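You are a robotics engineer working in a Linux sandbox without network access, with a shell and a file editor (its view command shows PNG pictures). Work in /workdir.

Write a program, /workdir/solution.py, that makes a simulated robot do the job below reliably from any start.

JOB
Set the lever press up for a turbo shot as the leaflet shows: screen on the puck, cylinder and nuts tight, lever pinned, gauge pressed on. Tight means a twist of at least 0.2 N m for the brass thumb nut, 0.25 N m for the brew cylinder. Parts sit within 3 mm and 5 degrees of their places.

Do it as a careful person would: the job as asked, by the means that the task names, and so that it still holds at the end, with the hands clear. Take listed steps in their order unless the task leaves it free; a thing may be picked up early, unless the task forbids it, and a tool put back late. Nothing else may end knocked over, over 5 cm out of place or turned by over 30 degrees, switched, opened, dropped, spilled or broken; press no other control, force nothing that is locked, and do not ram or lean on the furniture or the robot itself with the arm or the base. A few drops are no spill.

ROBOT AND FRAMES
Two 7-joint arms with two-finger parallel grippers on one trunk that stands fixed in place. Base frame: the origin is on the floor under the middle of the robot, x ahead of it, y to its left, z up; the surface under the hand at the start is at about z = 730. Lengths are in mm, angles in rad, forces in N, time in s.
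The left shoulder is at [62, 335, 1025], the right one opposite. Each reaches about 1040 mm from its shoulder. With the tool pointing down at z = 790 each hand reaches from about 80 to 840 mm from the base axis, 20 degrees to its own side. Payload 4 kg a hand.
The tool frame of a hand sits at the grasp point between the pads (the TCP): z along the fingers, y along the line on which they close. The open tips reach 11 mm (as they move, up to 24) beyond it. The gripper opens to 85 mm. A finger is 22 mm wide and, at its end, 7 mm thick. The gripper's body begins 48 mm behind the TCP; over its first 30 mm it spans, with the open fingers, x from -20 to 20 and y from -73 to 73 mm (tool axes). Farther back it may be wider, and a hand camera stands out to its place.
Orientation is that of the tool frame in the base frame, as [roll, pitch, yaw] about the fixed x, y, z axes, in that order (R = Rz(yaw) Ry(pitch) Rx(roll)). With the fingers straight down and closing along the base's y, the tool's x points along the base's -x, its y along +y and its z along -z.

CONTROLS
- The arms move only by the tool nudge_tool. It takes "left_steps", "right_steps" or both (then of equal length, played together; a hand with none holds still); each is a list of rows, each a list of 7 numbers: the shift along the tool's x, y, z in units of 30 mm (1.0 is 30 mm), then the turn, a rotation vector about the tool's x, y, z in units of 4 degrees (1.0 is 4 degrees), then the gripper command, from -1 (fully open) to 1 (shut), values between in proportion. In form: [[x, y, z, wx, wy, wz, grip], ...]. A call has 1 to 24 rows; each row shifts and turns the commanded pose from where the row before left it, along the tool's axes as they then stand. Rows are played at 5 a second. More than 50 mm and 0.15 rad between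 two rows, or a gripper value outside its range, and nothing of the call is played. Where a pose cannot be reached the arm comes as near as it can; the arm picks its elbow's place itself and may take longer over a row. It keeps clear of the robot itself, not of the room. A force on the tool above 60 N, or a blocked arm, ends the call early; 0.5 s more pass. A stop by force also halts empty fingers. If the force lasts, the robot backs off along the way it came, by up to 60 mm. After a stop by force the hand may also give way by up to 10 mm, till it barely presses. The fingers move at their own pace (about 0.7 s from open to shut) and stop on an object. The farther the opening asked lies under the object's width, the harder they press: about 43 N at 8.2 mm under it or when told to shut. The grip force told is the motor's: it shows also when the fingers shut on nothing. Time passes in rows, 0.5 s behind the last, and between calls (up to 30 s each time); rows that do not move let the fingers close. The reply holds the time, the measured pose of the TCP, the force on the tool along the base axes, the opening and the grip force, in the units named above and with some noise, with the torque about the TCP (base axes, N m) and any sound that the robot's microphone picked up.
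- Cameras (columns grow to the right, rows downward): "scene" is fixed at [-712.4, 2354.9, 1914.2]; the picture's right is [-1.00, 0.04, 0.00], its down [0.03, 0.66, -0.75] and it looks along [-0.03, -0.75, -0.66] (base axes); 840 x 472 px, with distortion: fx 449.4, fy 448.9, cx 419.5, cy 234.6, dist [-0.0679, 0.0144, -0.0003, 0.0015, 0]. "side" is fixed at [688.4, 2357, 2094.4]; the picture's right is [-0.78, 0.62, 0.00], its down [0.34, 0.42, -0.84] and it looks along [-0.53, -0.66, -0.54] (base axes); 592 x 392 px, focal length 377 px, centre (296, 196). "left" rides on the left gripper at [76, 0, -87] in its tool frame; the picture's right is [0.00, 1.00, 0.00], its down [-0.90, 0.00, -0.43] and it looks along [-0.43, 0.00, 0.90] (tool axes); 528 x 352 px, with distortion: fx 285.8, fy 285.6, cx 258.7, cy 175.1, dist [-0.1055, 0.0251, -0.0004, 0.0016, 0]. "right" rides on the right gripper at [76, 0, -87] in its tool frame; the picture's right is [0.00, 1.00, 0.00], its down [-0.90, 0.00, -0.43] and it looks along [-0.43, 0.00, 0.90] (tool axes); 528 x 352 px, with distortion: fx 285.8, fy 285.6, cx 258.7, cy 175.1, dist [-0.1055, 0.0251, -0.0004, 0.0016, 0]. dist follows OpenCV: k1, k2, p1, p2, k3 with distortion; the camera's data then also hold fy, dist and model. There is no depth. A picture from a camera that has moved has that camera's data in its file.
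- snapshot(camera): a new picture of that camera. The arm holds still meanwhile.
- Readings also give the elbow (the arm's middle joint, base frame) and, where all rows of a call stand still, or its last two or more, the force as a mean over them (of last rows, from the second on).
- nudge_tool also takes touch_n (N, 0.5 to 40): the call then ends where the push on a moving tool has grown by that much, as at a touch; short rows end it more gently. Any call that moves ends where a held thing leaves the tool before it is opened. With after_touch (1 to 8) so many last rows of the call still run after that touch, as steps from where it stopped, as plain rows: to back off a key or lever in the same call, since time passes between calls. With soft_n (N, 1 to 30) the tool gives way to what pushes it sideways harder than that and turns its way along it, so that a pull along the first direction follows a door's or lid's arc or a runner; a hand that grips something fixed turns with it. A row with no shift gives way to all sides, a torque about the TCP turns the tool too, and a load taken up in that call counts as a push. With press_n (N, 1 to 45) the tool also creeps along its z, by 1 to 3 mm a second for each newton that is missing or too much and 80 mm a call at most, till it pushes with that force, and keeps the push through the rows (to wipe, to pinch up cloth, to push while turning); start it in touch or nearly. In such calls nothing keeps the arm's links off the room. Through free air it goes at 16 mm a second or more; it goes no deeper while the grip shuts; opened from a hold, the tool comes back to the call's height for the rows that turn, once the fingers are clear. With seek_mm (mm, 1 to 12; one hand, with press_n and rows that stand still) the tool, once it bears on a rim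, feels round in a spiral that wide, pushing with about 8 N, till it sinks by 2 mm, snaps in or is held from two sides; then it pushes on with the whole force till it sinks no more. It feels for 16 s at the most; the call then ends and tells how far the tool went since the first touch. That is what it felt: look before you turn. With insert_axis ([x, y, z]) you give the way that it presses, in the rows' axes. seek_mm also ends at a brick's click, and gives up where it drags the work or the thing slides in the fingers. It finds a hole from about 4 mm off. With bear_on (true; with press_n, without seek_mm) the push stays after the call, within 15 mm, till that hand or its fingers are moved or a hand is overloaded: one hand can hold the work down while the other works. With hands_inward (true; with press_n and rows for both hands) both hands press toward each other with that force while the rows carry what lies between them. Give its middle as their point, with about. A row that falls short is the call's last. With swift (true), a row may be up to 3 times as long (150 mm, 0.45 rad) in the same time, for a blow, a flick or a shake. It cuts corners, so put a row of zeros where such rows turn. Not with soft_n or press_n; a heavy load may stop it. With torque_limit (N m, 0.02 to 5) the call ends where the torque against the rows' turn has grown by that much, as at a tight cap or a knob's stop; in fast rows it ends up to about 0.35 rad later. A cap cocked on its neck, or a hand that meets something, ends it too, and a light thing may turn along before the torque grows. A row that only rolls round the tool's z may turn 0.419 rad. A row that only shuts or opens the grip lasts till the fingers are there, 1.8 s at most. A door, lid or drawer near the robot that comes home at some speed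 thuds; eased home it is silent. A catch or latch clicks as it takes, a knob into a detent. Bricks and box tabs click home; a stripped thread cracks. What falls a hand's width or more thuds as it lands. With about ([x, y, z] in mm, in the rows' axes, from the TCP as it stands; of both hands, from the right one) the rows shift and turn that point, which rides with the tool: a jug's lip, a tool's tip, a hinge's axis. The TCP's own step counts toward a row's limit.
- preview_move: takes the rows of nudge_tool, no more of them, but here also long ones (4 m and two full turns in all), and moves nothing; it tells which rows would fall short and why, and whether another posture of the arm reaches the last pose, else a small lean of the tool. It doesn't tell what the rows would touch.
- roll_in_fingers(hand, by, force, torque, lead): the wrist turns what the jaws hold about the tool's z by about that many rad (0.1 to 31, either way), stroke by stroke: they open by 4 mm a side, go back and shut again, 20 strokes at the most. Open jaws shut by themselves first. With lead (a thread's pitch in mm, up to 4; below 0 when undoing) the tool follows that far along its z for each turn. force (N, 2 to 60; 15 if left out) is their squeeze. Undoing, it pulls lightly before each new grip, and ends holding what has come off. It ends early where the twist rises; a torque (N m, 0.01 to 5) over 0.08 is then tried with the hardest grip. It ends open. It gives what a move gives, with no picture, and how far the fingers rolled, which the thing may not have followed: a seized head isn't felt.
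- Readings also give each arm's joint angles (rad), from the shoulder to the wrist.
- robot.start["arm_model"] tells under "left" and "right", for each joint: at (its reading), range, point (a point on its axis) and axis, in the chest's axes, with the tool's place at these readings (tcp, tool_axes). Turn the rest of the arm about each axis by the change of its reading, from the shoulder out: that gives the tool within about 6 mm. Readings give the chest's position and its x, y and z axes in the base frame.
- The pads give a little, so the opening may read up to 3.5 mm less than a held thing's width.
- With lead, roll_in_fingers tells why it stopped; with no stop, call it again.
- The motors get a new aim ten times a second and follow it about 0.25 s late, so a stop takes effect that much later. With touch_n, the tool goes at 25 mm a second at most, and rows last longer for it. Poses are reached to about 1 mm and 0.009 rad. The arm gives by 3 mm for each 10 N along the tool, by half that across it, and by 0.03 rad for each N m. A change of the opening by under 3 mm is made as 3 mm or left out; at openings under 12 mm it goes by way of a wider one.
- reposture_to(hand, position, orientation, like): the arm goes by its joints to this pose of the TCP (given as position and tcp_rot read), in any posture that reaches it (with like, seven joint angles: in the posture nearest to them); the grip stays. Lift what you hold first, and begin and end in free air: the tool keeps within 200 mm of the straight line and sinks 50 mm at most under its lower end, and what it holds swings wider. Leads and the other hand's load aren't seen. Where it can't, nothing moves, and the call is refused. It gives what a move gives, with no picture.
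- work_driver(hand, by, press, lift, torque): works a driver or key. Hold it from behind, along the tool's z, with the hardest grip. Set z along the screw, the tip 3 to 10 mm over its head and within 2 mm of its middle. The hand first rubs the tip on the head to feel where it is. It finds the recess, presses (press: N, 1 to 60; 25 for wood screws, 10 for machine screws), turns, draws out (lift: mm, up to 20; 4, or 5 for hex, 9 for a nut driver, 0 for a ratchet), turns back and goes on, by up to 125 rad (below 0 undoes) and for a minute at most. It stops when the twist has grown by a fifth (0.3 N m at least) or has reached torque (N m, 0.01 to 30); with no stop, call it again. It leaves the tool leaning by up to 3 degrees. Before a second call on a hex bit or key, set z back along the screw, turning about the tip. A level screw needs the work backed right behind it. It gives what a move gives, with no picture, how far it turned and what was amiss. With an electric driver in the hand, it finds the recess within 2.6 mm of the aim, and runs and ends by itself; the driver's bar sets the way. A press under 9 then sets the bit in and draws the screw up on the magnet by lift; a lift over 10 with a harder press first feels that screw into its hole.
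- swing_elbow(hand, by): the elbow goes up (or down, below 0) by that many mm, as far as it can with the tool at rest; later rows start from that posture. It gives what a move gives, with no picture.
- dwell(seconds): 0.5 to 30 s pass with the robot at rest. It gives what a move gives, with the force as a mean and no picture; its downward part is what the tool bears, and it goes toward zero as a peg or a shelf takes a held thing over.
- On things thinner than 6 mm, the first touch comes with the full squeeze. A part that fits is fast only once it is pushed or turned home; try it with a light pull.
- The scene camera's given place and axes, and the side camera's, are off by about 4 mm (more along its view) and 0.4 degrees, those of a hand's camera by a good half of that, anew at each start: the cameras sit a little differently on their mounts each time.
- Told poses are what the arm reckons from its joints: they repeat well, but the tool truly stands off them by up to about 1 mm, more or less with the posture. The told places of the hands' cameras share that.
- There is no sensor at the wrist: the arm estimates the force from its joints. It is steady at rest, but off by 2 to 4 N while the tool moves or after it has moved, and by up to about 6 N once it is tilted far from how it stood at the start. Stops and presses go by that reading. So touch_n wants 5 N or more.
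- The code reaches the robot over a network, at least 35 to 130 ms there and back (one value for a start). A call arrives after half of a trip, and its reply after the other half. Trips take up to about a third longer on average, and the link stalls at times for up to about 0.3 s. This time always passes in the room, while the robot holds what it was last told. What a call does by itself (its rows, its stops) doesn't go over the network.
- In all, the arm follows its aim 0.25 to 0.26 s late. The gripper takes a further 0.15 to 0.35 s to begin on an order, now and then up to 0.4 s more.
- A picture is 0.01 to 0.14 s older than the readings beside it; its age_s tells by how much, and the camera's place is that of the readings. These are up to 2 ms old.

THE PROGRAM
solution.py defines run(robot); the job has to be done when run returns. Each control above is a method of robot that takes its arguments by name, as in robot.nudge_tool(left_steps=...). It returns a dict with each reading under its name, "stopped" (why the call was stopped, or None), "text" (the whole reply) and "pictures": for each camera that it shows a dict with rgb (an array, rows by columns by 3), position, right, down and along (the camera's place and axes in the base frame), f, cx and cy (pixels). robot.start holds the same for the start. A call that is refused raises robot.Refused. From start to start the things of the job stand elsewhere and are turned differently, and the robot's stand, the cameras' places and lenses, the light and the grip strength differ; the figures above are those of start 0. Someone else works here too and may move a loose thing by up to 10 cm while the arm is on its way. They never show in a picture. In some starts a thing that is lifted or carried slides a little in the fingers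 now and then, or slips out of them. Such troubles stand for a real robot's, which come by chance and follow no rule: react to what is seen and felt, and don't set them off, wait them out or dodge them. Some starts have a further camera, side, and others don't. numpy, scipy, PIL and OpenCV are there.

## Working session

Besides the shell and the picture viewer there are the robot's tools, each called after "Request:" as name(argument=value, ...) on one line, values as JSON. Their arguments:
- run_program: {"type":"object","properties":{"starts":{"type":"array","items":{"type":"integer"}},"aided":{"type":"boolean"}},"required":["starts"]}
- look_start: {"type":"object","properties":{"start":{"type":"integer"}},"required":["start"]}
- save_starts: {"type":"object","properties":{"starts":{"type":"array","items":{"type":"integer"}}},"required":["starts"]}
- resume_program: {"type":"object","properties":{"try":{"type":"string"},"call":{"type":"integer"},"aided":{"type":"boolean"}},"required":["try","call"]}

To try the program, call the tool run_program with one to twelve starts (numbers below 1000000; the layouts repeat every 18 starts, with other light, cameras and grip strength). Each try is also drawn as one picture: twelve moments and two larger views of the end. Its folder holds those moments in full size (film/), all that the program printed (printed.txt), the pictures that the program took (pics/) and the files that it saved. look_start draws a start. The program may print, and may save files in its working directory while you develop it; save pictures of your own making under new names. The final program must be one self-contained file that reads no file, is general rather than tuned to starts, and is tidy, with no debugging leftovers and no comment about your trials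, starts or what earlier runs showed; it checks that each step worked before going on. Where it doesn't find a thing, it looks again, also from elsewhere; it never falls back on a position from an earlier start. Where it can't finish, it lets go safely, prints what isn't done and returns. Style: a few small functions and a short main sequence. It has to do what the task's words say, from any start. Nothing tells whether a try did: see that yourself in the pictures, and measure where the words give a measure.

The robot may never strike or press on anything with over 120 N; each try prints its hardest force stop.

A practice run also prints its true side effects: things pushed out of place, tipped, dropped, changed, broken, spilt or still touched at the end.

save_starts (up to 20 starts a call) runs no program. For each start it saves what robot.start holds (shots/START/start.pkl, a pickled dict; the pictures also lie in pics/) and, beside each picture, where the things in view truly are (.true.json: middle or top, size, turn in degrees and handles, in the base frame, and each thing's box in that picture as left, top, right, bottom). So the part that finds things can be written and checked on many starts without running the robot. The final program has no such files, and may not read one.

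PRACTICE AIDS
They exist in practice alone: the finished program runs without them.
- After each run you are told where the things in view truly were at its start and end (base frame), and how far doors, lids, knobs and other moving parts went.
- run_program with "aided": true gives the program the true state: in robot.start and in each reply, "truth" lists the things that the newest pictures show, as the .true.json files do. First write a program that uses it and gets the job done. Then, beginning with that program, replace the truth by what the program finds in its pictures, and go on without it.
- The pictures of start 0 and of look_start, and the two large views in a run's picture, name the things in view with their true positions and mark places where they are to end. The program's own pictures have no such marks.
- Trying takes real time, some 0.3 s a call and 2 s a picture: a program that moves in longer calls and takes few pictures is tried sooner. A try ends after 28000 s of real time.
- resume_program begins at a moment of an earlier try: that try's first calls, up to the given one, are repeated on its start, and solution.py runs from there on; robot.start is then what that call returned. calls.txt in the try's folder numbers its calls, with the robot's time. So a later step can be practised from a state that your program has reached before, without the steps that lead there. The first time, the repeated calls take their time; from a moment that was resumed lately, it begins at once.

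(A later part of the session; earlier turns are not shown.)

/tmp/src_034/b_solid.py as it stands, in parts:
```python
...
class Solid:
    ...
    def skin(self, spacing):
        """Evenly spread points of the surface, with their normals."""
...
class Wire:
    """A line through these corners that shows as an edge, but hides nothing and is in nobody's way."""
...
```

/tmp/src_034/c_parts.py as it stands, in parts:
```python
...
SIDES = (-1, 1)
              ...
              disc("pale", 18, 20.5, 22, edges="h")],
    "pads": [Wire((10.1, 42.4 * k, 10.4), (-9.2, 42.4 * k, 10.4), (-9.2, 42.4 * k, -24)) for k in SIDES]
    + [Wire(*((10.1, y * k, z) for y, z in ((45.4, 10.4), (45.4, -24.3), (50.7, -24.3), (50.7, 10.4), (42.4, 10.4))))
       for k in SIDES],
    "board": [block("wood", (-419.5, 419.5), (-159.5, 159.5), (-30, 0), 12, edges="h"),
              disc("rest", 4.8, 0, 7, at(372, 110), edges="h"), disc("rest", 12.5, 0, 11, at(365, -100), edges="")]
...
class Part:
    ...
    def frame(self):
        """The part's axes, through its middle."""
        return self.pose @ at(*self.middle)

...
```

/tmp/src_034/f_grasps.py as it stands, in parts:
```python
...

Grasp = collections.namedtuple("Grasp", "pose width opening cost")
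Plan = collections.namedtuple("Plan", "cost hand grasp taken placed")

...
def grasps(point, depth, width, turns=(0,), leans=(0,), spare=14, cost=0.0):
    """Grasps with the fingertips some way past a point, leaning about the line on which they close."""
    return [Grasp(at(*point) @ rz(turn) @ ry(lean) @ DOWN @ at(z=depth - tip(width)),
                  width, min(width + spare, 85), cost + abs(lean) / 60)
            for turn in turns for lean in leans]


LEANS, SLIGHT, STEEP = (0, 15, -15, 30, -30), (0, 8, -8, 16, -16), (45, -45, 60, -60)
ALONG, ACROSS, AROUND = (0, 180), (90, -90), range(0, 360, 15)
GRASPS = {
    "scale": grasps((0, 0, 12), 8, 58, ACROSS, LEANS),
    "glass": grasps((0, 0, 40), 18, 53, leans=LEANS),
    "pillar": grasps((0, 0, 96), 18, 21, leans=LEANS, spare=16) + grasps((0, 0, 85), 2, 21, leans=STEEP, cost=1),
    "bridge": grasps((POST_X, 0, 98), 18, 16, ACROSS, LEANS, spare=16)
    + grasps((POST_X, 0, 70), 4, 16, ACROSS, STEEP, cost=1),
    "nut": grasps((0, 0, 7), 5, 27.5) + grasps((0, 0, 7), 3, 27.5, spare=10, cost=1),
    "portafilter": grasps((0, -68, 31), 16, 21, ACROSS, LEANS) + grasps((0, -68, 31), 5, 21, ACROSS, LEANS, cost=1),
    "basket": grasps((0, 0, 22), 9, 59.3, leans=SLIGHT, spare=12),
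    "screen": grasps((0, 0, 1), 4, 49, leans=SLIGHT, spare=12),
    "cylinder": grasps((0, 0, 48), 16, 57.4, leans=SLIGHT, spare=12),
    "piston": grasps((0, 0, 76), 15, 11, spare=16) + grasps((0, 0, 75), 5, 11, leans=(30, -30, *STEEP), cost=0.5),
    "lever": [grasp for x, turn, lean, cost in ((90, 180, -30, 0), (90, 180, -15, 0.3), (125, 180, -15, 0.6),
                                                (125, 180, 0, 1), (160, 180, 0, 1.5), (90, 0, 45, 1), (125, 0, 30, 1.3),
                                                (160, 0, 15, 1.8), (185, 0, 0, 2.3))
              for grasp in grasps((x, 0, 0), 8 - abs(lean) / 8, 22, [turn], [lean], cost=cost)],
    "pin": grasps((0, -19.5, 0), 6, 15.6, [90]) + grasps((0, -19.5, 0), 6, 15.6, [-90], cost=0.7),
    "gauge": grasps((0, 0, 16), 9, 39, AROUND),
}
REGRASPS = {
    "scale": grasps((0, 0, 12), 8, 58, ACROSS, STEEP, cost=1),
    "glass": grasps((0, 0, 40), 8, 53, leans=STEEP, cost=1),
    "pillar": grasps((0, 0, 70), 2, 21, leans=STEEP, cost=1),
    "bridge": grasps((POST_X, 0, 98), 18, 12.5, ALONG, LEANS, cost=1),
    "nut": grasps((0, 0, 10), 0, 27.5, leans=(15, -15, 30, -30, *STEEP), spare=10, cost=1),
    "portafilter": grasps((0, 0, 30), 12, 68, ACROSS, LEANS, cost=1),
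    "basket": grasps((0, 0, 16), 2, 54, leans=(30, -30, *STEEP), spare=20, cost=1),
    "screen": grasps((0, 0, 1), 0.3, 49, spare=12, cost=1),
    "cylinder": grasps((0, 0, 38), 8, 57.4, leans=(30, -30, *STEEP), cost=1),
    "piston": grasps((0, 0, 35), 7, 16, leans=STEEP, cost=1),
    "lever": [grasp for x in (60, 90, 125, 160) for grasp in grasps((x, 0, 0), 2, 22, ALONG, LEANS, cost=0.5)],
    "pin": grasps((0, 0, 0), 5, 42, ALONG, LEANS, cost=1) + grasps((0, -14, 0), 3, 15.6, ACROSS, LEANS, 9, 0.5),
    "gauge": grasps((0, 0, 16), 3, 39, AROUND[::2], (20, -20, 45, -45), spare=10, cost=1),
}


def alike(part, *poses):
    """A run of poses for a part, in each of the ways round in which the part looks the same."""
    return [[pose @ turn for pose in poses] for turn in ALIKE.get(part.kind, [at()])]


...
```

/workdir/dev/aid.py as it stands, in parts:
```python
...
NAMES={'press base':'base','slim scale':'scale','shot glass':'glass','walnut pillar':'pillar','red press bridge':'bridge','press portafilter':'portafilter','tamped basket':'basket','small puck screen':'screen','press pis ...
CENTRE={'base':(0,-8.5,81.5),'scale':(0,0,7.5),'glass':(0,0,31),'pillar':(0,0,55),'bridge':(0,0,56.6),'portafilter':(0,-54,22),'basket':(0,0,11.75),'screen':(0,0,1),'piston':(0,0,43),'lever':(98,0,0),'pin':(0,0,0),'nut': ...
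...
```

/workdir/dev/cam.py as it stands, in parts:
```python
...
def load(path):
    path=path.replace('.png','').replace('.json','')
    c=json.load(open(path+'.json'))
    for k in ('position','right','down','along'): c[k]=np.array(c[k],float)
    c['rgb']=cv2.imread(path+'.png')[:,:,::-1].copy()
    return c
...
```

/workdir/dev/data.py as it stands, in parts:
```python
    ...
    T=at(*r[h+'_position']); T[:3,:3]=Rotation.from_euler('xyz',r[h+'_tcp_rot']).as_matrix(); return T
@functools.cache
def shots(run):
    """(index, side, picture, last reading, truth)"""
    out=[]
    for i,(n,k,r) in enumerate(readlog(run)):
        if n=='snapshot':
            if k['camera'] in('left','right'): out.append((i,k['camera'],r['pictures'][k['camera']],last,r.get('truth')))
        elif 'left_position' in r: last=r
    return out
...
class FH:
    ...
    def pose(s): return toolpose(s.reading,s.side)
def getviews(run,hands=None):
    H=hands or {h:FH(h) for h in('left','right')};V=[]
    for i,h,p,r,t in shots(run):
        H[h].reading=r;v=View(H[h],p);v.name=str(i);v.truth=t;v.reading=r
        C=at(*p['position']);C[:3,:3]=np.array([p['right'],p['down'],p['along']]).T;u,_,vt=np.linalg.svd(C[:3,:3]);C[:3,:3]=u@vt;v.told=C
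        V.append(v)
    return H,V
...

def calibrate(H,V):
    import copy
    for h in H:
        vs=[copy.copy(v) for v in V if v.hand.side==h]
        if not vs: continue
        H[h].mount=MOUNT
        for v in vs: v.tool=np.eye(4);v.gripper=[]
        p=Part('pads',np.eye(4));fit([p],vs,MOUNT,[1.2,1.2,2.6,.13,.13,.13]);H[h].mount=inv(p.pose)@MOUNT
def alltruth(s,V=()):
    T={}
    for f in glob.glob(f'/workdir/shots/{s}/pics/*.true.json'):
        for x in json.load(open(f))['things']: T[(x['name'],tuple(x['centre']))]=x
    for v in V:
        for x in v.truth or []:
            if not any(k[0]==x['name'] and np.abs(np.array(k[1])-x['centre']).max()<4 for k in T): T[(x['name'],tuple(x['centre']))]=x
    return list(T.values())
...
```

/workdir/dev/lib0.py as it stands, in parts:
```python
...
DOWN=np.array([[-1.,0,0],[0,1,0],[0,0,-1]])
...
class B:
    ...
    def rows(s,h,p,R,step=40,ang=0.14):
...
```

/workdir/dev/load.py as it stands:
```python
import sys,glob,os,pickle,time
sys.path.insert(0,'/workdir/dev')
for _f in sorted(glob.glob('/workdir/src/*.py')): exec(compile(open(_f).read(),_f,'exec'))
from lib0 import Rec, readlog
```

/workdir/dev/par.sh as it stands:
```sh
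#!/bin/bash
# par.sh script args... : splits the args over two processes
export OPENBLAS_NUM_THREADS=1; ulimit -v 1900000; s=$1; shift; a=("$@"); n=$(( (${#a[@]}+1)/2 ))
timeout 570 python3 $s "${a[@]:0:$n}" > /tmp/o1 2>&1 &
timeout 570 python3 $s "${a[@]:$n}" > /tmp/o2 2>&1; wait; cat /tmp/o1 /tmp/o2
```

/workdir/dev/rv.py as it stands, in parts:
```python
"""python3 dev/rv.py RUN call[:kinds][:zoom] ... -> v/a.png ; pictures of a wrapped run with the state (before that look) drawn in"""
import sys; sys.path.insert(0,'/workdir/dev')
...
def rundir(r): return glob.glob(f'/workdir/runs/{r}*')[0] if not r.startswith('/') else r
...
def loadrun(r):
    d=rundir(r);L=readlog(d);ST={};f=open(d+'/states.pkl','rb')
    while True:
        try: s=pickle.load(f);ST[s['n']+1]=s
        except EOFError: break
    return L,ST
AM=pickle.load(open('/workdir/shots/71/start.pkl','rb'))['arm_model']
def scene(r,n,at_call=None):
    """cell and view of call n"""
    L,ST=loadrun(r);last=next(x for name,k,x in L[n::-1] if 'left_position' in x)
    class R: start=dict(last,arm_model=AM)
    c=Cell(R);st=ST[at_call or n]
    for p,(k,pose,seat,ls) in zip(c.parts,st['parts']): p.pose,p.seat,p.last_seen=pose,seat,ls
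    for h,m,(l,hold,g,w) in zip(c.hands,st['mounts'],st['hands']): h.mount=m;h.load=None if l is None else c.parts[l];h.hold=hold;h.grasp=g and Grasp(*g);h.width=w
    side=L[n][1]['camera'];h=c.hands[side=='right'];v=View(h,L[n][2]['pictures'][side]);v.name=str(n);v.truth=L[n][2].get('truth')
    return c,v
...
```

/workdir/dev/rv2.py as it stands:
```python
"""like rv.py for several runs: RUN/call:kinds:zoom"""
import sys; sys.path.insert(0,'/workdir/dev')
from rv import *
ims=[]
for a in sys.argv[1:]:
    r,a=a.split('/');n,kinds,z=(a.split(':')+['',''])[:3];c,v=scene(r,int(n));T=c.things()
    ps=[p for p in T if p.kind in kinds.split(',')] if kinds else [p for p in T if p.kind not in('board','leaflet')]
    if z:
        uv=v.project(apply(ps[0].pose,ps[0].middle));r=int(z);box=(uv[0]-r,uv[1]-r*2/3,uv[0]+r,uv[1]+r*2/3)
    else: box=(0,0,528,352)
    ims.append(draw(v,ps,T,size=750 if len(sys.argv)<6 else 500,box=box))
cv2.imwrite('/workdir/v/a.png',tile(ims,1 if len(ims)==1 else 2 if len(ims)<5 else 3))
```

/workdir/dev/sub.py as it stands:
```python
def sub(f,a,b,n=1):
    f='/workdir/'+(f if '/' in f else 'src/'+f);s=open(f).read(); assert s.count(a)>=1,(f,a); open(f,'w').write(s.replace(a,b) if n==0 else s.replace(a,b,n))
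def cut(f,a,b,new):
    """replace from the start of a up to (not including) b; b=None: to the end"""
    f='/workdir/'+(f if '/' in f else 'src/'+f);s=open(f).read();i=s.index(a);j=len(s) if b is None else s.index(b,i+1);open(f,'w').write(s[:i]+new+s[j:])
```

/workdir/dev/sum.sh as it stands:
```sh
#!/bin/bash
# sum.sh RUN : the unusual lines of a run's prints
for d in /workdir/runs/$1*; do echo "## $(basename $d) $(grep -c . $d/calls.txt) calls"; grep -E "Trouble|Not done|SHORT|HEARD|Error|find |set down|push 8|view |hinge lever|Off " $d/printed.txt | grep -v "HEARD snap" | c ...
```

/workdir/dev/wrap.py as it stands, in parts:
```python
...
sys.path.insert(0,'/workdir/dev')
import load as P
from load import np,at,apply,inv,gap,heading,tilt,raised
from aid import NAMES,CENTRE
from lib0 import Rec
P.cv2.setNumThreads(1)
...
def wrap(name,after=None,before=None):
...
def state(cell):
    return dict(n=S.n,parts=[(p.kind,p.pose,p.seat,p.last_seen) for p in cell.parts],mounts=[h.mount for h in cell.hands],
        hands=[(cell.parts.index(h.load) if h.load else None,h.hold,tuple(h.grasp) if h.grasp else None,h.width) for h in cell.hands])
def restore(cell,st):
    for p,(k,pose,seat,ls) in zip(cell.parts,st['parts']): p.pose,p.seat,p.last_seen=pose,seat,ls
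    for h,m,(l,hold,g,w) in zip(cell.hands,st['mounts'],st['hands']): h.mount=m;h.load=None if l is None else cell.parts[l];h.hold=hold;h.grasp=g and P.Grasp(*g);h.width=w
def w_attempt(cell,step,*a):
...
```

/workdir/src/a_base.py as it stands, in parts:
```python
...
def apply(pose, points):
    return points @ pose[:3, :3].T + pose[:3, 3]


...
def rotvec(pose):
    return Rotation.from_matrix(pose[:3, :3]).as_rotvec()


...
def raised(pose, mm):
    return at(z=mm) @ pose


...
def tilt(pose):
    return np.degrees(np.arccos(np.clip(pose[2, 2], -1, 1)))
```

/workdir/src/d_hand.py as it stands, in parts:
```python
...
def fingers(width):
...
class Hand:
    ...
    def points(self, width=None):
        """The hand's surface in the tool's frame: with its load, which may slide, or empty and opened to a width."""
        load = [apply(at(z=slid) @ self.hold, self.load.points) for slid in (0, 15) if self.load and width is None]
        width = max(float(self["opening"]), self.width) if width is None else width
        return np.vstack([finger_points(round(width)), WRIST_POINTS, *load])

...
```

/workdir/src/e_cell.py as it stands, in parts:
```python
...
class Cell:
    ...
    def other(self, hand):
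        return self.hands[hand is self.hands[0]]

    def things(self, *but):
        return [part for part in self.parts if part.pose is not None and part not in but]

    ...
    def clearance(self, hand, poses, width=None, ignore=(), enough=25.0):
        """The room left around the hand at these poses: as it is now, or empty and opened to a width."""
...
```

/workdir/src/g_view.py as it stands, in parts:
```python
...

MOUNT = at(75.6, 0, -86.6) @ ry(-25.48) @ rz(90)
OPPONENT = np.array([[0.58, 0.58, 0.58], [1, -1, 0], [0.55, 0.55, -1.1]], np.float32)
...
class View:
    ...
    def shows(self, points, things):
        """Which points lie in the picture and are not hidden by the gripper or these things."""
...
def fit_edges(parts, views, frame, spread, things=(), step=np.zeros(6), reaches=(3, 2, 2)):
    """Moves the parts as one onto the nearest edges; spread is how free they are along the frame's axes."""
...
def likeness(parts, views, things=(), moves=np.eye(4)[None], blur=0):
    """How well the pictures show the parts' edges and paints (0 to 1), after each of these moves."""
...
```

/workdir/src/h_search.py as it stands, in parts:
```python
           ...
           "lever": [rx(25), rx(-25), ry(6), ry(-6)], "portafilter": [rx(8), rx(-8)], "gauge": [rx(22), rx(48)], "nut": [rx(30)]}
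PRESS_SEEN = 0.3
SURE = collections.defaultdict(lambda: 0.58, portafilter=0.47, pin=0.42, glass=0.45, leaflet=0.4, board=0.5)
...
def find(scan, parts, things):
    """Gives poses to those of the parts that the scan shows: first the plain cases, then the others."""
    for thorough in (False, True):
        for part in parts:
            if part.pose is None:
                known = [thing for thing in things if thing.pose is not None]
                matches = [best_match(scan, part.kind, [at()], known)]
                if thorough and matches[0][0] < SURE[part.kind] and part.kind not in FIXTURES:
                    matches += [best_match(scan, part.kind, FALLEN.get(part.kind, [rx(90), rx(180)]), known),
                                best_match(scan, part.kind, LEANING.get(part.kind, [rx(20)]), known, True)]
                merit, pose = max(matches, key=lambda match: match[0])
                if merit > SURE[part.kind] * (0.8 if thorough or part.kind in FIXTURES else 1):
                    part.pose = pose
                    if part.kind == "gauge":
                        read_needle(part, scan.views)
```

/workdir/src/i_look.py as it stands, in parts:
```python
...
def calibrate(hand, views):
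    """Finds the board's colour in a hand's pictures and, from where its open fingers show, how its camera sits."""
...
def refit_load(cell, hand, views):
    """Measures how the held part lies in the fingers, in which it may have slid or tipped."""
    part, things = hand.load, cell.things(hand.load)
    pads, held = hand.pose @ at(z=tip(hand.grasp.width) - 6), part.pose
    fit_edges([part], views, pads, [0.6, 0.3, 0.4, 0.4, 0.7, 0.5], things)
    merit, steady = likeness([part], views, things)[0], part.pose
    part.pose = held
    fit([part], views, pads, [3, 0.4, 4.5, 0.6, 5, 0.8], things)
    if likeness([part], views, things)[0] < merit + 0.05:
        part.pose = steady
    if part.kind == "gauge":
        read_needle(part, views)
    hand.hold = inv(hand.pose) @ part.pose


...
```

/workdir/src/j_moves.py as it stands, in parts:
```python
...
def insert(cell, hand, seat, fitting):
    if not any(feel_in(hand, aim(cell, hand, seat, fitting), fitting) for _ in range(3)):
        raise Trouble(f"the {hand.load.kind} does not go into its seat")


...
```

```bash
cd /workdir; python3 - <<'E'
import sys; sys.path.insert(0,'dev')
from sub import *
cut('i_look.py','    merit, steady = likeness','    if part.kind == "gauge":','''    fits = [(likeness([part], views, things)[0] + SLIDE_SEEN, part.pose)]
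    for slid in np.arange(0, part.top() - pads[2, 3] + 1, 10):
        part.pose = raised(held, -slid)
        fit([part], views, pads, [3, 0.4, 4, 0.6, 5, 0.8], things)
        fits.append((likeness([part], views, things)[0], part.pose))
    part.pose = max(fits, key=lambda pair: pair[0])[1]
''')
sub('h_search.py','PRESS_SEEN = 0.3','PRESS_SEEN, SLIDE_SEEN = 0.3, 0.05')
s=open('dev/rv.py').read()
s=s.replace("    side=L[n][1]['camera']","    for h,w in zip(c.hands,st.get('woods') or woods(r)): h.wood=w\n    side=L[n][1]['camera']")
s=s.replace("def scene(",'''@functools.cache
def woods(r):
    import load
    H,V=getviews(rundir(r));shots.cache_clear();f=load.fit;load.fit=lambda *a:0
    for h in H.values(): load.calibrate(h,V[:12])
    load.fit=f;return [H['left'].wood,H['right'].wood]
def scene(''')
open('dev/rv.py','w').write(s)
s=open('dev/wrap.py').read()
s=s.replace("mounts=[h.mount for h in cell.hands],","mounts=[h.mount for h in cell.hands],woods=[h.wood for h in cell.hands],")
s=s.replace("def restore(cell,st):\n","def restore(cell,st):\n    for h,w in zip(cell.hands,st['woods']): h.wood=w\n")
open('dev/wrap.py','w').write(s)
s=open('dev/data.py').read()
i=s.index('def calibrate(H,V)');j=s.index('def alltruth')
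s=s[:i]+"import load\ndef calibrate(H,V):\n    for h in H.values(): load.calibrate(h,V)\n"+s[j:]
open('dev/data.py','w').write(s)
E
cat > dev/t_load.py <<'E'
import sys; sys.path.insert(0,'/workdir/dev')
from rv import *
import load
cv2.setNumThreads(1);lk=load.likeness
for r in sys.argv[1:]:
    L,ST=loadrun(r);print('#',r)
    for n in ST:
        c,v=scene(r,n);h=v.hand
        if not h.load or h.load.kind=='pin' and c.other(h).load and abs(tilt(v.camera)-130)<12 and n+1<len(L) and 'left_steps' not in L[n+1][1]: continue
        p=h.load;hold=h.hold;o='%3d %-6s'%(n,p.kind[:6]);T=[x for x in v.truth if NAMES.get(x['name'])==p.kind]
        for s in (0,7,18):
            h.hold=inv(h.pose)@raised(h.pose@hold,s);p.pose=h.pose@h.hold;M=[]
            if s==18 and p.kind not in('pillar','bridge','glass','cylinder','piston','portafilter'): continue
            load.likeness=lambda *a:(lambda m:(M.append(m[0]) if len(m)==1 else 0,m)[1])(lk(*a))
            refit_load(c,h,[v]);e=apply(p.pose,np.array(CENTRE[p.kind],float));x=min(T,key=lambda x:np.linalg.norm(x['centre']-e)) if T else dict(centre=e,tilt=0)
            E=e-x['centre'];o+=' |%s %2.0f %+3.0f e%s t%.0f'%('!' if np.linalg.norm(E)>3 else ' ',100*M[0],100*(max(M[1:])-M[0]),np.round(E).astype(int),tilt(p.pose)-x['tilt'] if p.kind!='pin' else 0)
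        print(o)
E
bash dev/par.sh dev/t_load.py 033 034_start18 034_start19 034_start20
```

```text
# 033
 40 scale  |  65  +5 e[ 0 -1 -1] t0 |  36 +34 e[ 1 -1  0] t-0
 56 glass  |  41  +1 e[1 0 0] t-1 |  31 +13 e[1 0 1] t-0 |  19 +25 e[1 0 1] t-1
 72 pillar |  59  +3 e[1 1 0] t-1 |  50 +12 e[ 1  0 -1] t-0 |  44 +18 e[ 1  0 -1] t-0
 89 pillar |  39  +5 e[ 2 -2  2] t0 |! 36  +2 e[ 1 -1  7] t1 |! 27 +12 e[ 2 -2  5] t1
107 bridge |  62  +4 e[1 1 0] t1 |  35 +32 e[1 1 0] t1 |  27 +40 e[1 1 0] t1
124 nut    |  49  +3 e[ 0  0 -3] t0 |  27 +25 e[ 1  1 -1] t2
220 nut    |  51  +5 e[ 0  0 -2] t1 |  21 +35 e[ 0  0 -2] t0
275 portaf |  47  +9 e[1 0 1] t0 |  34 +22 e[1 0 1] t0 |  13 +42 e[1 0 1] t0
291 basket |  49  +0 e[1 1 0] t0 |  16 +33 e[ 1  1 -1] t0
Traceback (most recent call last):
  File "/workdir/dev/t_load.py", line 16, in <module>
    E=e-x['centre'];o+=' |%s %2.0f %+3.0f e%s t%.0f'%('!' if np.linalg.norm(E)>3 else ' ',100*M[0],100*(max(M[1:])-M[0]),np.round(E).astype(int),tilt(p.pose)-x['tilt'] if p.kind!='pin' else 0)
                                                                                                        ~~~^^^^^^^
ValueError: max() iterable argument is empty
# 034_start19
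 40 scale  |  65  +2 e[0 0 0] t1 |  25 +43 e[1 0 0] t0
 58 glass  |  46  -3 e[1 0 0] t-0 |  32 +14 e[1 0 0] t-0 |  19 +27 e[1 0 0] t-0
 74 pillar |  55  +4 e[ 0 -1  0] t-1 |  45 +14 e[ 1 -1  0] t-0 |  41 +18 e[ 1 -1  0] t-0
 91 pillar |  50  +3 e[0 0 0] t0 |  41 +13 e[-1  1 -2] t1 |  40 +14 e[-1  1 -2] t1
108 bridge |  66  +0 e[ 1  1 -2] t1 |  35 +30 e[ 1  1 -1] t1 |  21 +45 e[ 1  1 -1] t1
125 nut    |  49  +4 e[2 0 0] t-1 |  26 +27 e[ 1  0 -2] t0
215 nut    |  58  +1 e[ 0  0 -1] t-2 |  26 +32 e[ 0  1 -2] t-1
274 portaf |  53  +4 e[1 0 0] t1 |  31 +27 e[1 0 1] t0 |  17 +41 e[1 0 1] t0
290 basket |  43  +1 e[2 0 0] t0 |  18 +25 e[ 1  0 -1] t1
Traceback (most recent call last):
  File "/workdir/dev/t_load.py", line 16, in <module>
    E=e-x['centre'];o+=' |%s %2.0f %+3.0f e%s t%.0f'%('!' if np.linalg.norm(E)>3 else ' ',100*M[0],100*(max(M[1:])-M[0]),np.round(E).astype(int),tilt(p.pose)-x['tilt'] if p.kind!='pin' else 0)
                                                                                                        ~~~^^^^^^^
ValueError: max() iterable argument is empty
```

```bash
cd /workdir; python3 - <<'E'
import sys; sys.path.insert(0,'dev')
from sub import *
sub('i_look.py','np.arange(0, part.top() - pads[2, 3] + 1, 10)','np.arange(0, max(part.top() - pads[2, 3], 1), 10)')
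E
bash dev/par.sh dev/t_load.py 033 034_start18 034_start19 034_start20 | grep -E "^#|!|pin|lever|screen|gauge|Error|pillar"
```

```text
# 033
 72 pillar |  59  +3 e[1 1 0] t-1 |  50 +12 e[ 1  0 -1] t-0 |  44 +18 e[ 1  0 -1] t-0
 89 pillar |  39  +5 e[ 2 -2  2] t0 |! 36  +2 e[ 1 -1  7] t1 |! 27 +12 e[ 2 -2  5] t1
307 screen |  45  +4 e[ 0  0 -1] t0 |   7 +40 e[1 2 0] t1
381 pin    |! 37 +10 e[ 0 -3 -6] t0 |! 17 +30 e[ 0 -3 -6] t0
396 pin    |  37  +5 e[0 0 0] t0 |! 18 +25 e[-2  1 -5] t0
421 lever  |  43  +1 e[ 0  3 -1] t-1 |  26 +19 e[0 1 0] t-1
434 pin    |  38  +3 e[ 2  0 -1] t0 |! 22 +13 e[ 0 -1 -3] t0
454 gauge  |! 43 +18 e[ 2 -1  2] t0 |! 29 +33 e[ 3 -1  3] t-0
# 034_start18
 76 pillar |  54  +3 e[ 1 -1  0] t0 |  42 +15 e[ 0 -1 -3] t1 |  41 +16 e[ 0 -1 -3] t1
 94 pillar |  47  +5 e[ 0 -1  0] t-0 |! 39 +16 e[ 2 -3  2] t-0 |! 35 +20 e[ 2 -3  2] t-0
290 portaf |  41  +1 e[0 0 0] t0 |! 23 +18 e[0 3 2] t2 |  15 +27 e[ 0 -2 -2] t1
324 screen |  47 +10 e[ 2 -1  0] t1 |  17 +40 e[ 2 -1  1] t0
# 034_start19
 74 pillar |  55  +4 e[ 0 -1  0] t-1 |  45 +14 e[ 1 -1  0] t-0 |  41 +18 e[ 1 -1  0] t-0
 91 pillar |  50  +3 e[0 0 0] t0 |  41 +13 e[-1  1 -2] t1 |  40 +14 e[-1  1 -2] t1
307 screen |  40  +4 e[ 1  0 -1] t-1 |  18 +23 e[1 1 1] t-0
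388 lever  |  51  +0 e[ 1  1 -1] t-1 |  43  +8 e[ 1  1 -1] t0
393 lever  |  40 +14 e[ 0 -2  0] t-0 |  43 +13 e[ 0 -2  0] t0
407 pin    |! 40  +2 e[ 1 -3 -2] t0 |! 30  +6 e[-1 -5  3] t0
429 gauge  |  59  +4 e[2 0 0] t0 |! 19 +43 e[3 0 2] t0
# 034_start20
 76 pillar |  57  +3 e[ 0 -1  0] t1 |  45 +14 e[ 1 -1  0] t1 |  41 +19 e[ 1 -1 -1] t0
 93 pillar |! 22 +22 e[ 2 -1  3] t1 |! 23 +21 e[ 2 -1  3] t0 |! 21 +23 e[ 2 -1  3] t0
103 pillar |  28 +20 e[1 1 1] t-2 |  21 +26 e[1 1 0] t-2 |  19 +29 e[1 1 0] t-2
139 nut    |! 55  +2 e[-1  1 -3] t0 |  22 +35 e[ 0  0 -2] t1
395 screen |  40  +1 e[ 0  1 -1] t-1 |!  6 +34 e[2 3 1] t-1
454 piston |! 38  +6 e[ 1  1 -9] t9 |  28 +11 e[ 1  0 -3] t7 |  22 +15 e[ 1  0 -2] t6
480 lever  |  44  +1 e[ 0  2 -1] t-1 |  27 +17 e[ 0  1 -1] t-1
487 pin    |  36  +3 e[0 0 1] t0 |! 14 +24 e[ 4  0 -2] t0
490 pin    |! 36  +8 e[-1 -2 -3] t0 |! 12 +23 e[-1 -1 -4] t0
511 gauge  |  54  +1 e[0 2 0] t0 |  15 +40 e[0 3 1] t1
```

```bash
cd /workdir; sed -i 's/PRESS_SEEN, SLIDE_SEEN = 0.3, 0.05/PRESS_SEEN, SLIDE_SEEN = 0.3, 0.11/' src/h_search.py; grep -h " examine " runs/03[34]*/printed.txt | awk '{k=$4; e=$7" "$8" "$9; gsub(/e=\(|\)/,"",e); split(e,a," "); if (a[1]^2+a[2]^2+a[3]^2>4.5) print $1,$4,$5,$6,$7,$8,$9,$10,$11}'; grep -c " examine " runs/03[34]*/printed.txt; ulimit -v 3000000; timeout 200 python3 dev/rv2.py 034_start18/389:pin:60 034_start18/391:pin:60 034_start18/400:pin:100 034_start20/454:piston:170
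```

```text
118 nut m=0.73 d=4.6/0.0 e=(-0.4 0.1 -2.9) t0/0 
390 pin m=0.44 d=4.5/2.9 e=(0.0 2.2 -0.2) t0/113 
415 lever m=0.63 d=2.6/7.9 e=(0.5 1.3 -2.3) y-0.4 t1/0
448 gauge m=0.61 d=1.7/4.0 e=(0.5 -0.9 -1.9) y+3.0 t0/5
105 bridge m=0.70 d=1.2/0.0 e=(0.9 0.7 -2.9) y-0.4 t0/0
121 nut m=0.78 d=4.7/0.0 e=(-0.2 0.4 -3.1) t0/0 
211 nut m=0.62 d=3.1/0.0 e=(0.9 0.5 -3.1) t0/0 
317 screen m=0.55 d=3.0/0.0 e=(0.8 -1.7 -1.9) t0/0 
391 pin m=0.56 d=5.2/1.1 e=(-0.8 -1.4 -3.5) t2/0 
102 bridge m=0.71 d=1.9/0.1 e=(0.0 0.7 -2.1) y-0.1 t0/0
372 pin m=0.54 d=2.3/3.0 e=(1.7 0.9 -3.3) t15/0 
382 lever m=0.66 d=2.1/7.0 e=(0.6 0.6 -2.2) y+0.2 t0/0
116 bridge m=0.66 d=3.3/0.0 e=(0.1 0.1 -2.8) y-0.2 t0/0
133 nut m=0.71 d=5.3/0.0 e=(-0.8 -0.1 -3.3) t0/0 
237 nut m=0.67 d=3.4/0.0 e=(0.1 0.6 -3.1) t0/0 
474 lever m=0.64 d=1.3/8.7 e=(1.2 1.8 -1.1) y-0.1 t1/0
runs/033_start71/printed.txt:17
runs/034_start18/printed.txt:13
runs/034_start19/printed.txt:15
runs/034_start20/printed.txt:16
runs/034_start21/printed.txt:13
runs/034_start22/printed.txt:1
```

View /workdir/v/a.png

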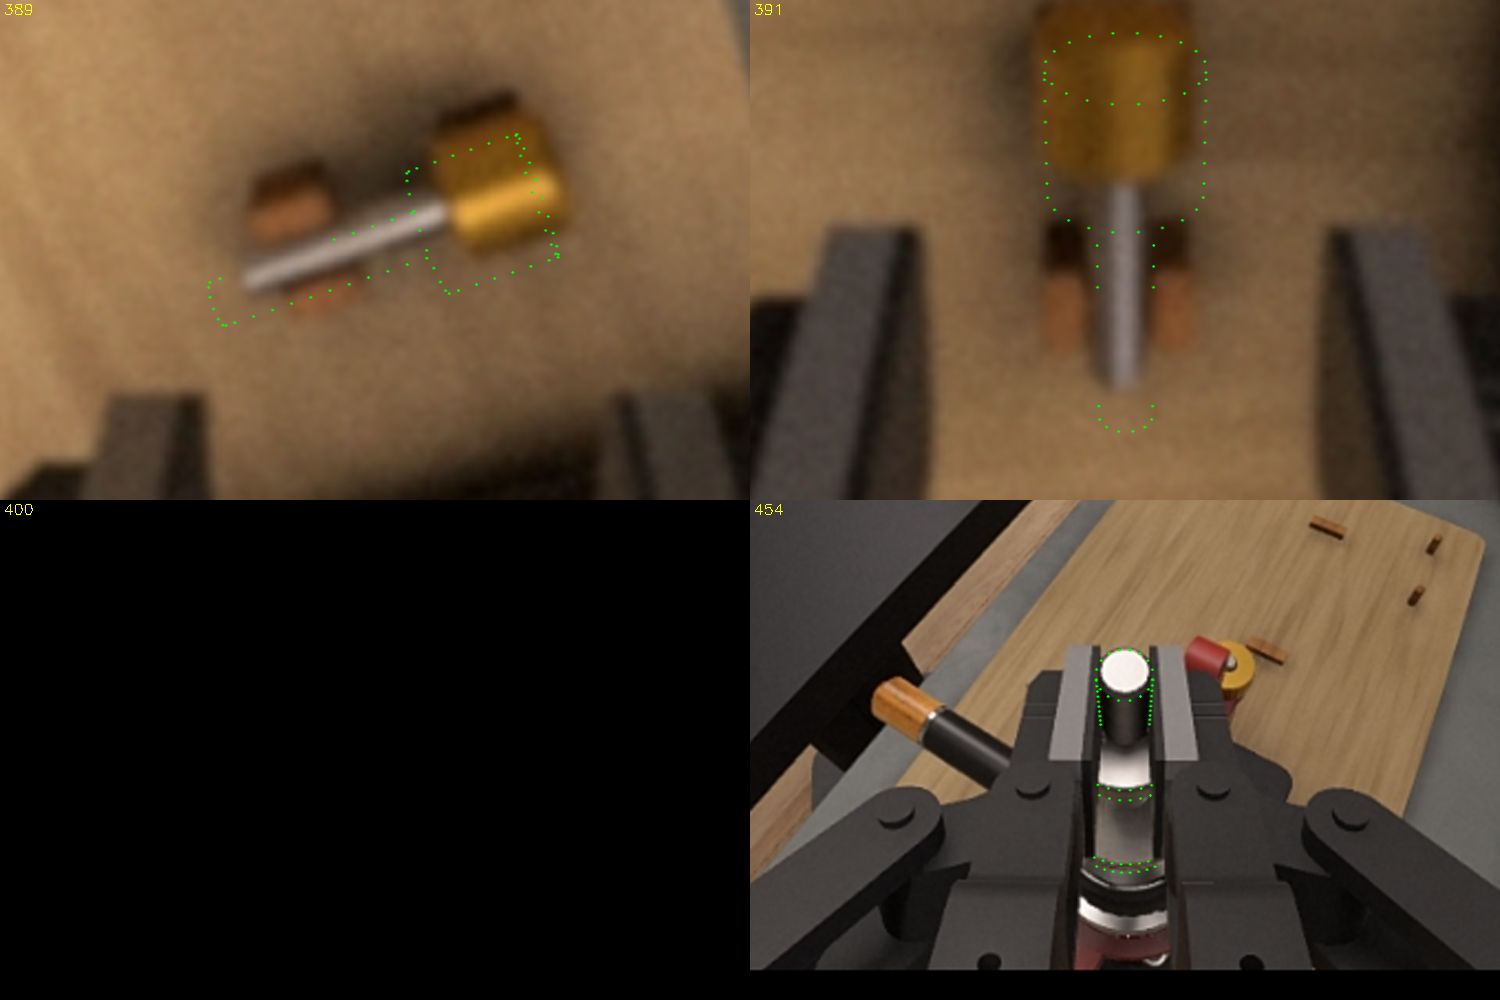

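```bash
cd /workdir; sed -n 1,40p dev/aid.py | cut -c1-220; cat > dev/t_bias.py <<'E'
"""residual camera bias against truth: rows (run,hand,u,v,Z,dx,dy)"""
import sys; sys.path.insert(0,'/workdir/dev')
from rv import *
cv2.setNumThreads(1)
for r in sys.argv[1:]:
    L,ST=loadrun(r);rows=[];last=ST[max(ST)]
    for n in ST:
        c,v=scene(r,n);v.hand.mount=last['mounts'][v.hand.side=='right'];T=c.things()
        for x in v.truth:
            k=NAMES.get(x['name'])
            if k not in('nut','pillar','cylinder','basket','gauge','scale','screen','portafilter','bridge') or x['tilt']>1: continue
            p=Part(k,at(*x['centre'])@rz(x['yaw'])@at(*-np.array(CENTRE[k],float)));C=v.camera;m=apply(inv(C),apply(p.pose,p.middle))
            others=[t for t in T if not(t.kind==k and gap(t.frame,p.frame)[0]<15)]
            if m[2]>430 or v.shows(apply(p.pose,p.points[::5]),others).mean()<.6: continue
            p0=p.pose;F=at(*p.frame[:3,3])@at(*-C[:3,3])@C
            fit_edges([p],[v],F,[2,2,.01,.01,.01,.01],others,reaches=(4,3,2,2))
            if likeness([p],[v],others)[0]>.5: d=C[:3,:3].T@(p.pose-p0)[:3,3];rows.append((v.hand.side=='right',*m[:2]/m[2],m[2],*d[:2],KINDS.index(k)))
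    np.save(f'/tmp/bias_{r}.npy',rows);print(r,len(rows))
E
bash dev/par.sh dev/t_bias.py 033 034_start18 034_start19 034_start20 034_start21 034_start22
cat > dev/t_bias2.py <<'E'
import numpy as np,glob
np.set_printoptions(suppress=True,linewidth=150)
def solve(R):
    _,u,v,Z,dx,dy=R.T[:6];o=np.ones(len(u));z=0*o;k=np.radians(1)
    A=np.vstack([np.c_[o,z,-u,-k*Z*u*v,k*Z*(1+u*u),-k*Z*v],np.c_[z,o,-v,-k*Z*(1+v*v),k*Z*u*v,k*Z*u]]);b=np.r_[dx,dy];w=np.ones(len(b))
    for _ in range(5): x=np.linalg.lstsq(A*w[:,None],b*w,rcond=None)[0];e=b-A@x;w=1/np.sqrt(1+(e/1.)**2)
    return x.round(2),'rms %.2f -> %.2f'%(np.median(np.abs(b))*1.48,np.median(np.abs(e))*1.48),len(u)
A=[]
for f in sorted(glob.glob('/tmp/bias_*.npy')):
    R=np.load(f);A.append(R)
    for h in(0,1): print(f[10:-4],h,*solve(R[R[:,0]==h]))
A=np.vstack(A);print('all',*solve(A))
for h in(0,1): print('hand',h,*solve(A[A[:,0]==h]))
for lo,hi in((0,130),(130,190),(190,260),(260,430)): R=A[(A[:,3]>lo)&(A[:,3]<hi)];print(lo,hi,len(R),np.median(R[:,1:6],axis=0).round(2))
E
python3 dev/t_bias2.py
```

```text
from load import *
NAMES={'press base':'base','slim scale':'scale','shot glass':'glass','walnut pillar':'pillar','red press bridge':'bridge','press portafilter':'portafilter','tamped basket':'basket','small puck screen':'screen','press pis
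CENTRE={'base':(0,-8.5,81.5),'scale':(0,0,7.5),'glass':(0,0,31),'pillar':(0,0,55),'bridge':(0,0,56.6),'portafilter':(0,-54,22),'basket':(0,0,11.75),'screen':(0,0,1),'piston':(0,0,43),'lever':(98,0,0),'pin':(0,0,0),'nut':
def truth_pose(x):
    k=NAMES[x['name']]; return k,at(*x['centre'])@rz(x['yaw'])@at(*-np.array(CENTRE[k],float))
CAM=at(76,0,-87); CAM[:3,:3]=np.array([[0,1,0],[-.902,0,-.4317],[-.4317,0,.902]]).T
u,_,vt=np.linalg.svd(CAM[:3,:3]);CAM[:3,:3]=u@vt
def lookat(tgt,az,el,dist,roll=0):
    C=at(*tgt)@rz(az)@ry(90+el)@rz(90+roll)@at(z=-dist)
    return C@inv(CAM)
def say(h,tag=''):
    r=h.reading
    print('%s|%s t=%.0f p=%s F=%s T=%s w=%.1f g=%.0f stop=%s'%(tag,h.side[0],r['t'],h['position'],h['force'].round(1),h['ft_torque'],h['opening'],h['grip_force'],r['stopped']),extra(r))
def extra(r):
    keys=('t:','left_','right_','chest','truth')
    return ' / '.join(l for l in r['text'].split('\n') if l.strip() and not l.startswith(keys))[:400]
import json
def setup(robot,start=35):
    c=Cell(robot);P={}
    T={}
    for f in glob.glob(f'/workdir/shots/{start}/pics/*.true.json'):
        for x in json.load(open(f))['things']: T[(x['name'],tuple(x['centre']))]=x
    for x in sorted(T.values(),key=lambda x:-x['centre'][1]):
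        k,pose=truth_pose(x)
        if k=='board': pose[2,3]=740
        p=Part(k,pose);c.parts.append(p);P[k if k not in P else k+'2']=p
    return c,P
def G(x,y,z,w,yaw,lean=0): return at(x,y,z)@rz(yaw)@ry(lean)@DOWN@at(z=-tip(w))
def pick(c,h,p,g,w,up=40,margin=16,squeeze=None):
    T=p.pose@g
    h.grip(min(85,w+margin)); c.travel(h,T@at(z=-up)); h.slide(T,12); h.grip(0 if squeeze is None else w-squeeze); say(h,'grip '+p.kind)
    h.load,h.hold=p,inv(g); h.slide(raised(T,up+10),15); say(h,'lifted')
def release(c,h,w,up=40,margin=12):
    p=h.load;p.pose=h.pose@h.hold;h.load=None
    h.grip(min(85,w+margin));say(h,'open');h.slide(h.aim@at(z=-up),15)
def snap(h,*names):
    r=h.robot.snapshot(camera=h.side)
    for x in r.get('truth',[]):
        if NAMES.get(x['name']) in names: print('   truth',x['name'],x['centre'],x['yaw'],x['tilt'],x['foot_top_z'])
def extra(r):
033 145
034_start18 152
034_start19 144
034_start20 185
034_start21 253
034_start22 35
033 0 [-1.04 -0.89  0.36 -0.11  0.24 -0.18] rms 0.80 -> 0.46 62
033 1 [ 0.35 -0.82 -0.1   0.11 -0.09  0.04] rms 1.09 -> 0.35 83
034_start18 0 [-0.08 -1.11 -0.08  0.19  0.05  0.04] rms 1.70 -> 0.58 121
034_start18 1 [ 0.27 -0.3  -0.45  0.32 -0.07 -0.02] rms 1.27 -> 0.43 31
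034_start19 0 [ 0.38 -0.78  0.3   0.02 -0.19  0.02] rms 1.10 -> 0.44 74
034_start19 1 [ 0.96 -1.36  0.12 -0.02 -0.08 -0.01] rms 1.35 -> 0.49 70
034_start20 0 [ 0.3  -0.63  0.36  0.13 -0.08 -0.04] rms 1.28 -> 0.46 104
034_start20 1 [ 0.25 -1.87 -0.29 -0.08 -0.16 -0.11] rms 1.79 -> 0.69 81
034_start21 0 [-0.22 -0.62  0.04  0.15  0.02 -0.11] rms 1.25 -> 0.44 103
034_start21 1 [ 0.36 -0.9   0.04  0.08 -0.15  0.01] rms 1.33 -> 0.44 150
034_start22 0 [ 0.2  -3.87  0.28 -0.46  0.05 -0.08] rms 1.30 -> 0.28 8
034_start22 1 [ 0.27  0.11 -0.46  0.18 -0.07 -0.  ] rms 0.68 -> 0.41 27
all [ 0.17 -0.98  0.03  0.07 -0.06 -0.03] rms 1.28 -> 0.61 914
hand 0 [-0.11 -0.93  0.17  0.07  0.01 -0.05] rms 1.20 -> 0.65 472
hand 1 [ 0.49 -1.03 -0.09  0.06 -0.13 -0.01] rms 1.35 -> 0.54 442
0 130 21 [ -0.     0.1  126.46   0.08  -0.93]
130 190 186 [ -0.     0.01 174.57   0.    -1.24]
190 260 223 [  0.    -0.07 221.99  -0.08  -1.3 ]
260 430 484 [  0.13  -0.01 349.65  -0.27  -1.4 ]
```

```bash
cd /workdir; python3 - <<'E'
import sys; sys.path.insert(0,'dev')
from sub import *
cut('c_parts.py','    "pads": [','    "board": [','''    "pads": [Wire((9.1, 42.4 * k, 9.9), (-10.2, 42.4 * k, 9.9), (-10.2, 42.4 * k, -24.5)) for k in SIDES]
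    + [Wire(*((9.1, y * k, z) for y, z in ((45.4, 9.9), (45.4, -24.8), (50.7, -24.8), (50.7, 9.9), (42.4, 9.9))))
       for k in SIDES],
''')
sub('g_view.py','at(75.6, 0, -86.6) @ ry(-25.48)','at(74.7, 0, -87) @ ry(-25.54)')
s=open('dev/t_bias.py').read()
s=s.replace("last=ST[max(ST)]","H,V=getviews(rundir(r));calibrate(H,V[:12]);del V;shots.cache_clear();last=dict(mounts=[H['left'].mount,H['right'].mount]);print([((m-MOUNT)[:3,3].round(1),np.degrees(rotvec(inv(MOUNT)@m)).round(2)) for m in last['mounts']])")
open('dev/t_bias.py','w').write(s)
E
bash dev/par.sh dev/t_bias.py 033 034_start18 034_start19 034_start20 034_start21 034_start22 | sed 's/array//g'; python3 dev/t_bias2.py | tail -7
```

```text
[(([ 0. , -0.3, -1.8]), ([ 0.01, -0.18, -0.26])), (([ 1.2,  1.8, -2.5]), ([-0.07,  0.01, -0.14]))]
033 147
[(([ 2.5, -0.5, -1.6]), ([-0.02,  0.03,  0.06])), (([-0.8,  1.8, -0.5]), ([-0.17,  0.07, -0.07]))]
034_start18 152
[(([2.6, 0.1, 1.5]), ([0.03, 0.13, 0.08])), (([ 0.9,  1.9, -1.4]), ([-0.02,  0.  , -0.05]))]
034_start19 143
[(([ 0.8,  0.8, -2.1]), ([-0.11,  0.06,  0.06])), (([ 2.8,  1. , -1.3]), ([ 0.02, -0.  , -0.14]))]
034_start20 186
[(([ 3.8,  0. , -2.4]), ([-0.06,  0.07,  0.12])), (([ 2.6, -1. , -4.6]), ([-0.01,  0.07, -0.05]))]
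034_start21 250
[(([1.2, 3.4, 0.1]), ([0.03, 0.06, 0.06])), (([0.2, 0.7, 0.6]), ([-0.07, -0.01, -0.09]))]
034_start22 33
all [ 0.15 -0.03  0.06  0.02 -0.05 -0.02] rms 0.61 -> 0.62 911
hand 0 [-0.1   0.03  0.21  0.03  0.01 -0.04] rms 0.67 -> 0.68 468
hand 1 [ 0.45 -0.07 -0.07  0.01 -0.13 -0.02] rms 0.58 -> 0.55 443
0 130 21 [ -0.     0.09 126.48   0.09   0.2 ]
130 190 193 [ -0.     0.   174.1    0.01  -0.2 ]
190 260 223 [  0.    -0.08 221.99  -0.08  -0.1 ]
260 430 474 [  0.11  -0.02 349.68  -0.26  -0.14]
```

```bash
cd /workdir; python3 - <<'E'
import sys; sys.path.insert(0,'dev')
from sub import *
sub('g_view.py','at(74.7, 0, -87) @ ry(-25.54)','at(76, 0, -87.5) @ ry(-25.54)')
cut('f_grasps.py','Grasp = collections','Plan = coll','Grasp = collections.namedtuple("Grasp", "pose width opening cost")\n')
cut('f_grasps.py','GRASPS = {','def alike(','''GRASPS = {
    "scale": grasps((0, 0, 12), 8, 58, ACROSS, LEANS),
    "glass": grasps((0, 0, 40), 18, 54, leans=LEANS, spare=13),
    "pillar": grasps((0, 0, 96), 18, 21.5, leans=LEANS, spare=16) + grasps((0, 0, 85), 2, 21.5, leans=STEEP, cost=1),
    "bridge": grasps((POST_X, 0, 98), 18, 16, ACROSS, LEANS, spare=16)
    + grasps((POST_X, 0, 70), 4, 16, ACROSS, STEEP, cost=1),
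    "nut": grasps((0, 0, 7), 5, 27.5) + grasps((0, 0, 7), 3, 27.5, spare=10, cost=1),
    "portafilter": grasps((0, -68, 31), 16, 21, ACROSS, LEANS) + grasps((0, -68, 31), 5, 21, ACROSS, LEANS, cost=1),
    "basket": grasps((0, 0, 22), 9, 59.3, leans=SLIGHT, spare=12),
    "screen": grasps((0, 0, 1), 4, 49, leans=SLIGHT, spare=12),
    "cylinder": grasps((0, 0, 48), 16, 57.4, leans=SLIGHT, spare=12),
    "piston": grasps((0, 0, 76), 15, 11, spare=16) + grasps((0, 0, 75), 5, 11, leans=(30, -30, *STEEP), cost=0.5),
    "lever": [grasp for turn, lean, cost in ((180, -30, 0), (180, -15, 0.3), (180, -45, 0.3), (180, 0, 0.8),
                                             (0, 45, 1), (0, 30, 1.3))
              for grasp in grasps((90, 0, 0), 8 - abs(lean) / 8, 21.6, [turn], [lean], cost=cost)],
    "pin": grasps((0, -19.5, 0), 6, 15.6, [90]) + grasps((0, -19.5, 0), 6, 15.6, [-90], cost=0.3),
    "gauge": grasps((0, 0, 16), 9, 39.3, AROUND),
}
REGRASPS = {
    "scale": grasps((0, 0, 12), 8, 58, ACROSS, STEEP, cost=1),
    "glass": grasps((0, 0, 40), 8, 54, leans=STEEP, cost=1),
    "pillar": grasps((0, 0, 70), 2, 21.5, leans=STEEP, cost=1),
    "bridge": grasps((POST_X, 0, 98), 18, 12.5, ALONG, LEANS, cost=1),
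    "nut": grasps((0, 0, 10), 0, 27.5, leans=(15, -15, 30, -30, *STEEP), spare=10, cost=1),
    "portafilter": grasps((0, 0, 30), 12, 68, ACROSS, LEANS, cost=1),
    "basket": grasps((0, 0, 16), 2, 59.3, leans=(30, -30, *STEEP), cost=1),
    "screen": grasps((0, 0, 1), 0.3, 49, spare=12, cost=1),
    "cylinder": grasps((0, 0, 38), 8, 57.4, leans=(30, -30, *STEEP), cost=1),
    "piston": grasps((0, 0, 78), 5, 11, leans=(75, -75), cost=1),
    "lever": [grasp._replace(pose=rx(roll) @ grasp.pose) for x, rolls in ((60, [0]), (125, (0, 20, -20, 40, -40)), (160, [0]))
              for roll in rolls for grasp in grasps((x, 0, 0), 3, 22, ALONG, LEANS, cost=0.5 + abs(roll) / 80)],
    "pin": grasps((0, 0, 0), 5, 42, ALONG, LEANS, cost=1) + grasps((0, -14, 0), 3, 15.6, ACROSS, LEANS, 9, 0.5),
    "gauge": grasps((0, 0, 16), 3, 39.3, AROUND[::2], (20, -20, 45, -45), spare=10, cost=1),
}


''')
E
cat > dev/t_grasp.py <<'E'
import sys; sys.path.insert(0,'/workdir/dev')
from load import *
for name,D in(('G',GRASPS),('R',REGRASPS)):
    for k,gs in D.items():
        p=Part(k,np.eye(4));bad=set()
        for g in gs:
            f=np.vstack([s.skin(2)[0] for s in fingers(g.width)]);d=p.clearance(apply(g.pose,np.vstack([f,WRIST_POINTS])),9)
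            if d<-.8 or d>.8: bad.add((round(g.width),round(tilt(g.pose@DOWN)),round(d,1)))
        if bad: print(name,k,sorted(bad))
E
python3 dev/t_grasp.py
```

```text
(no output)
```

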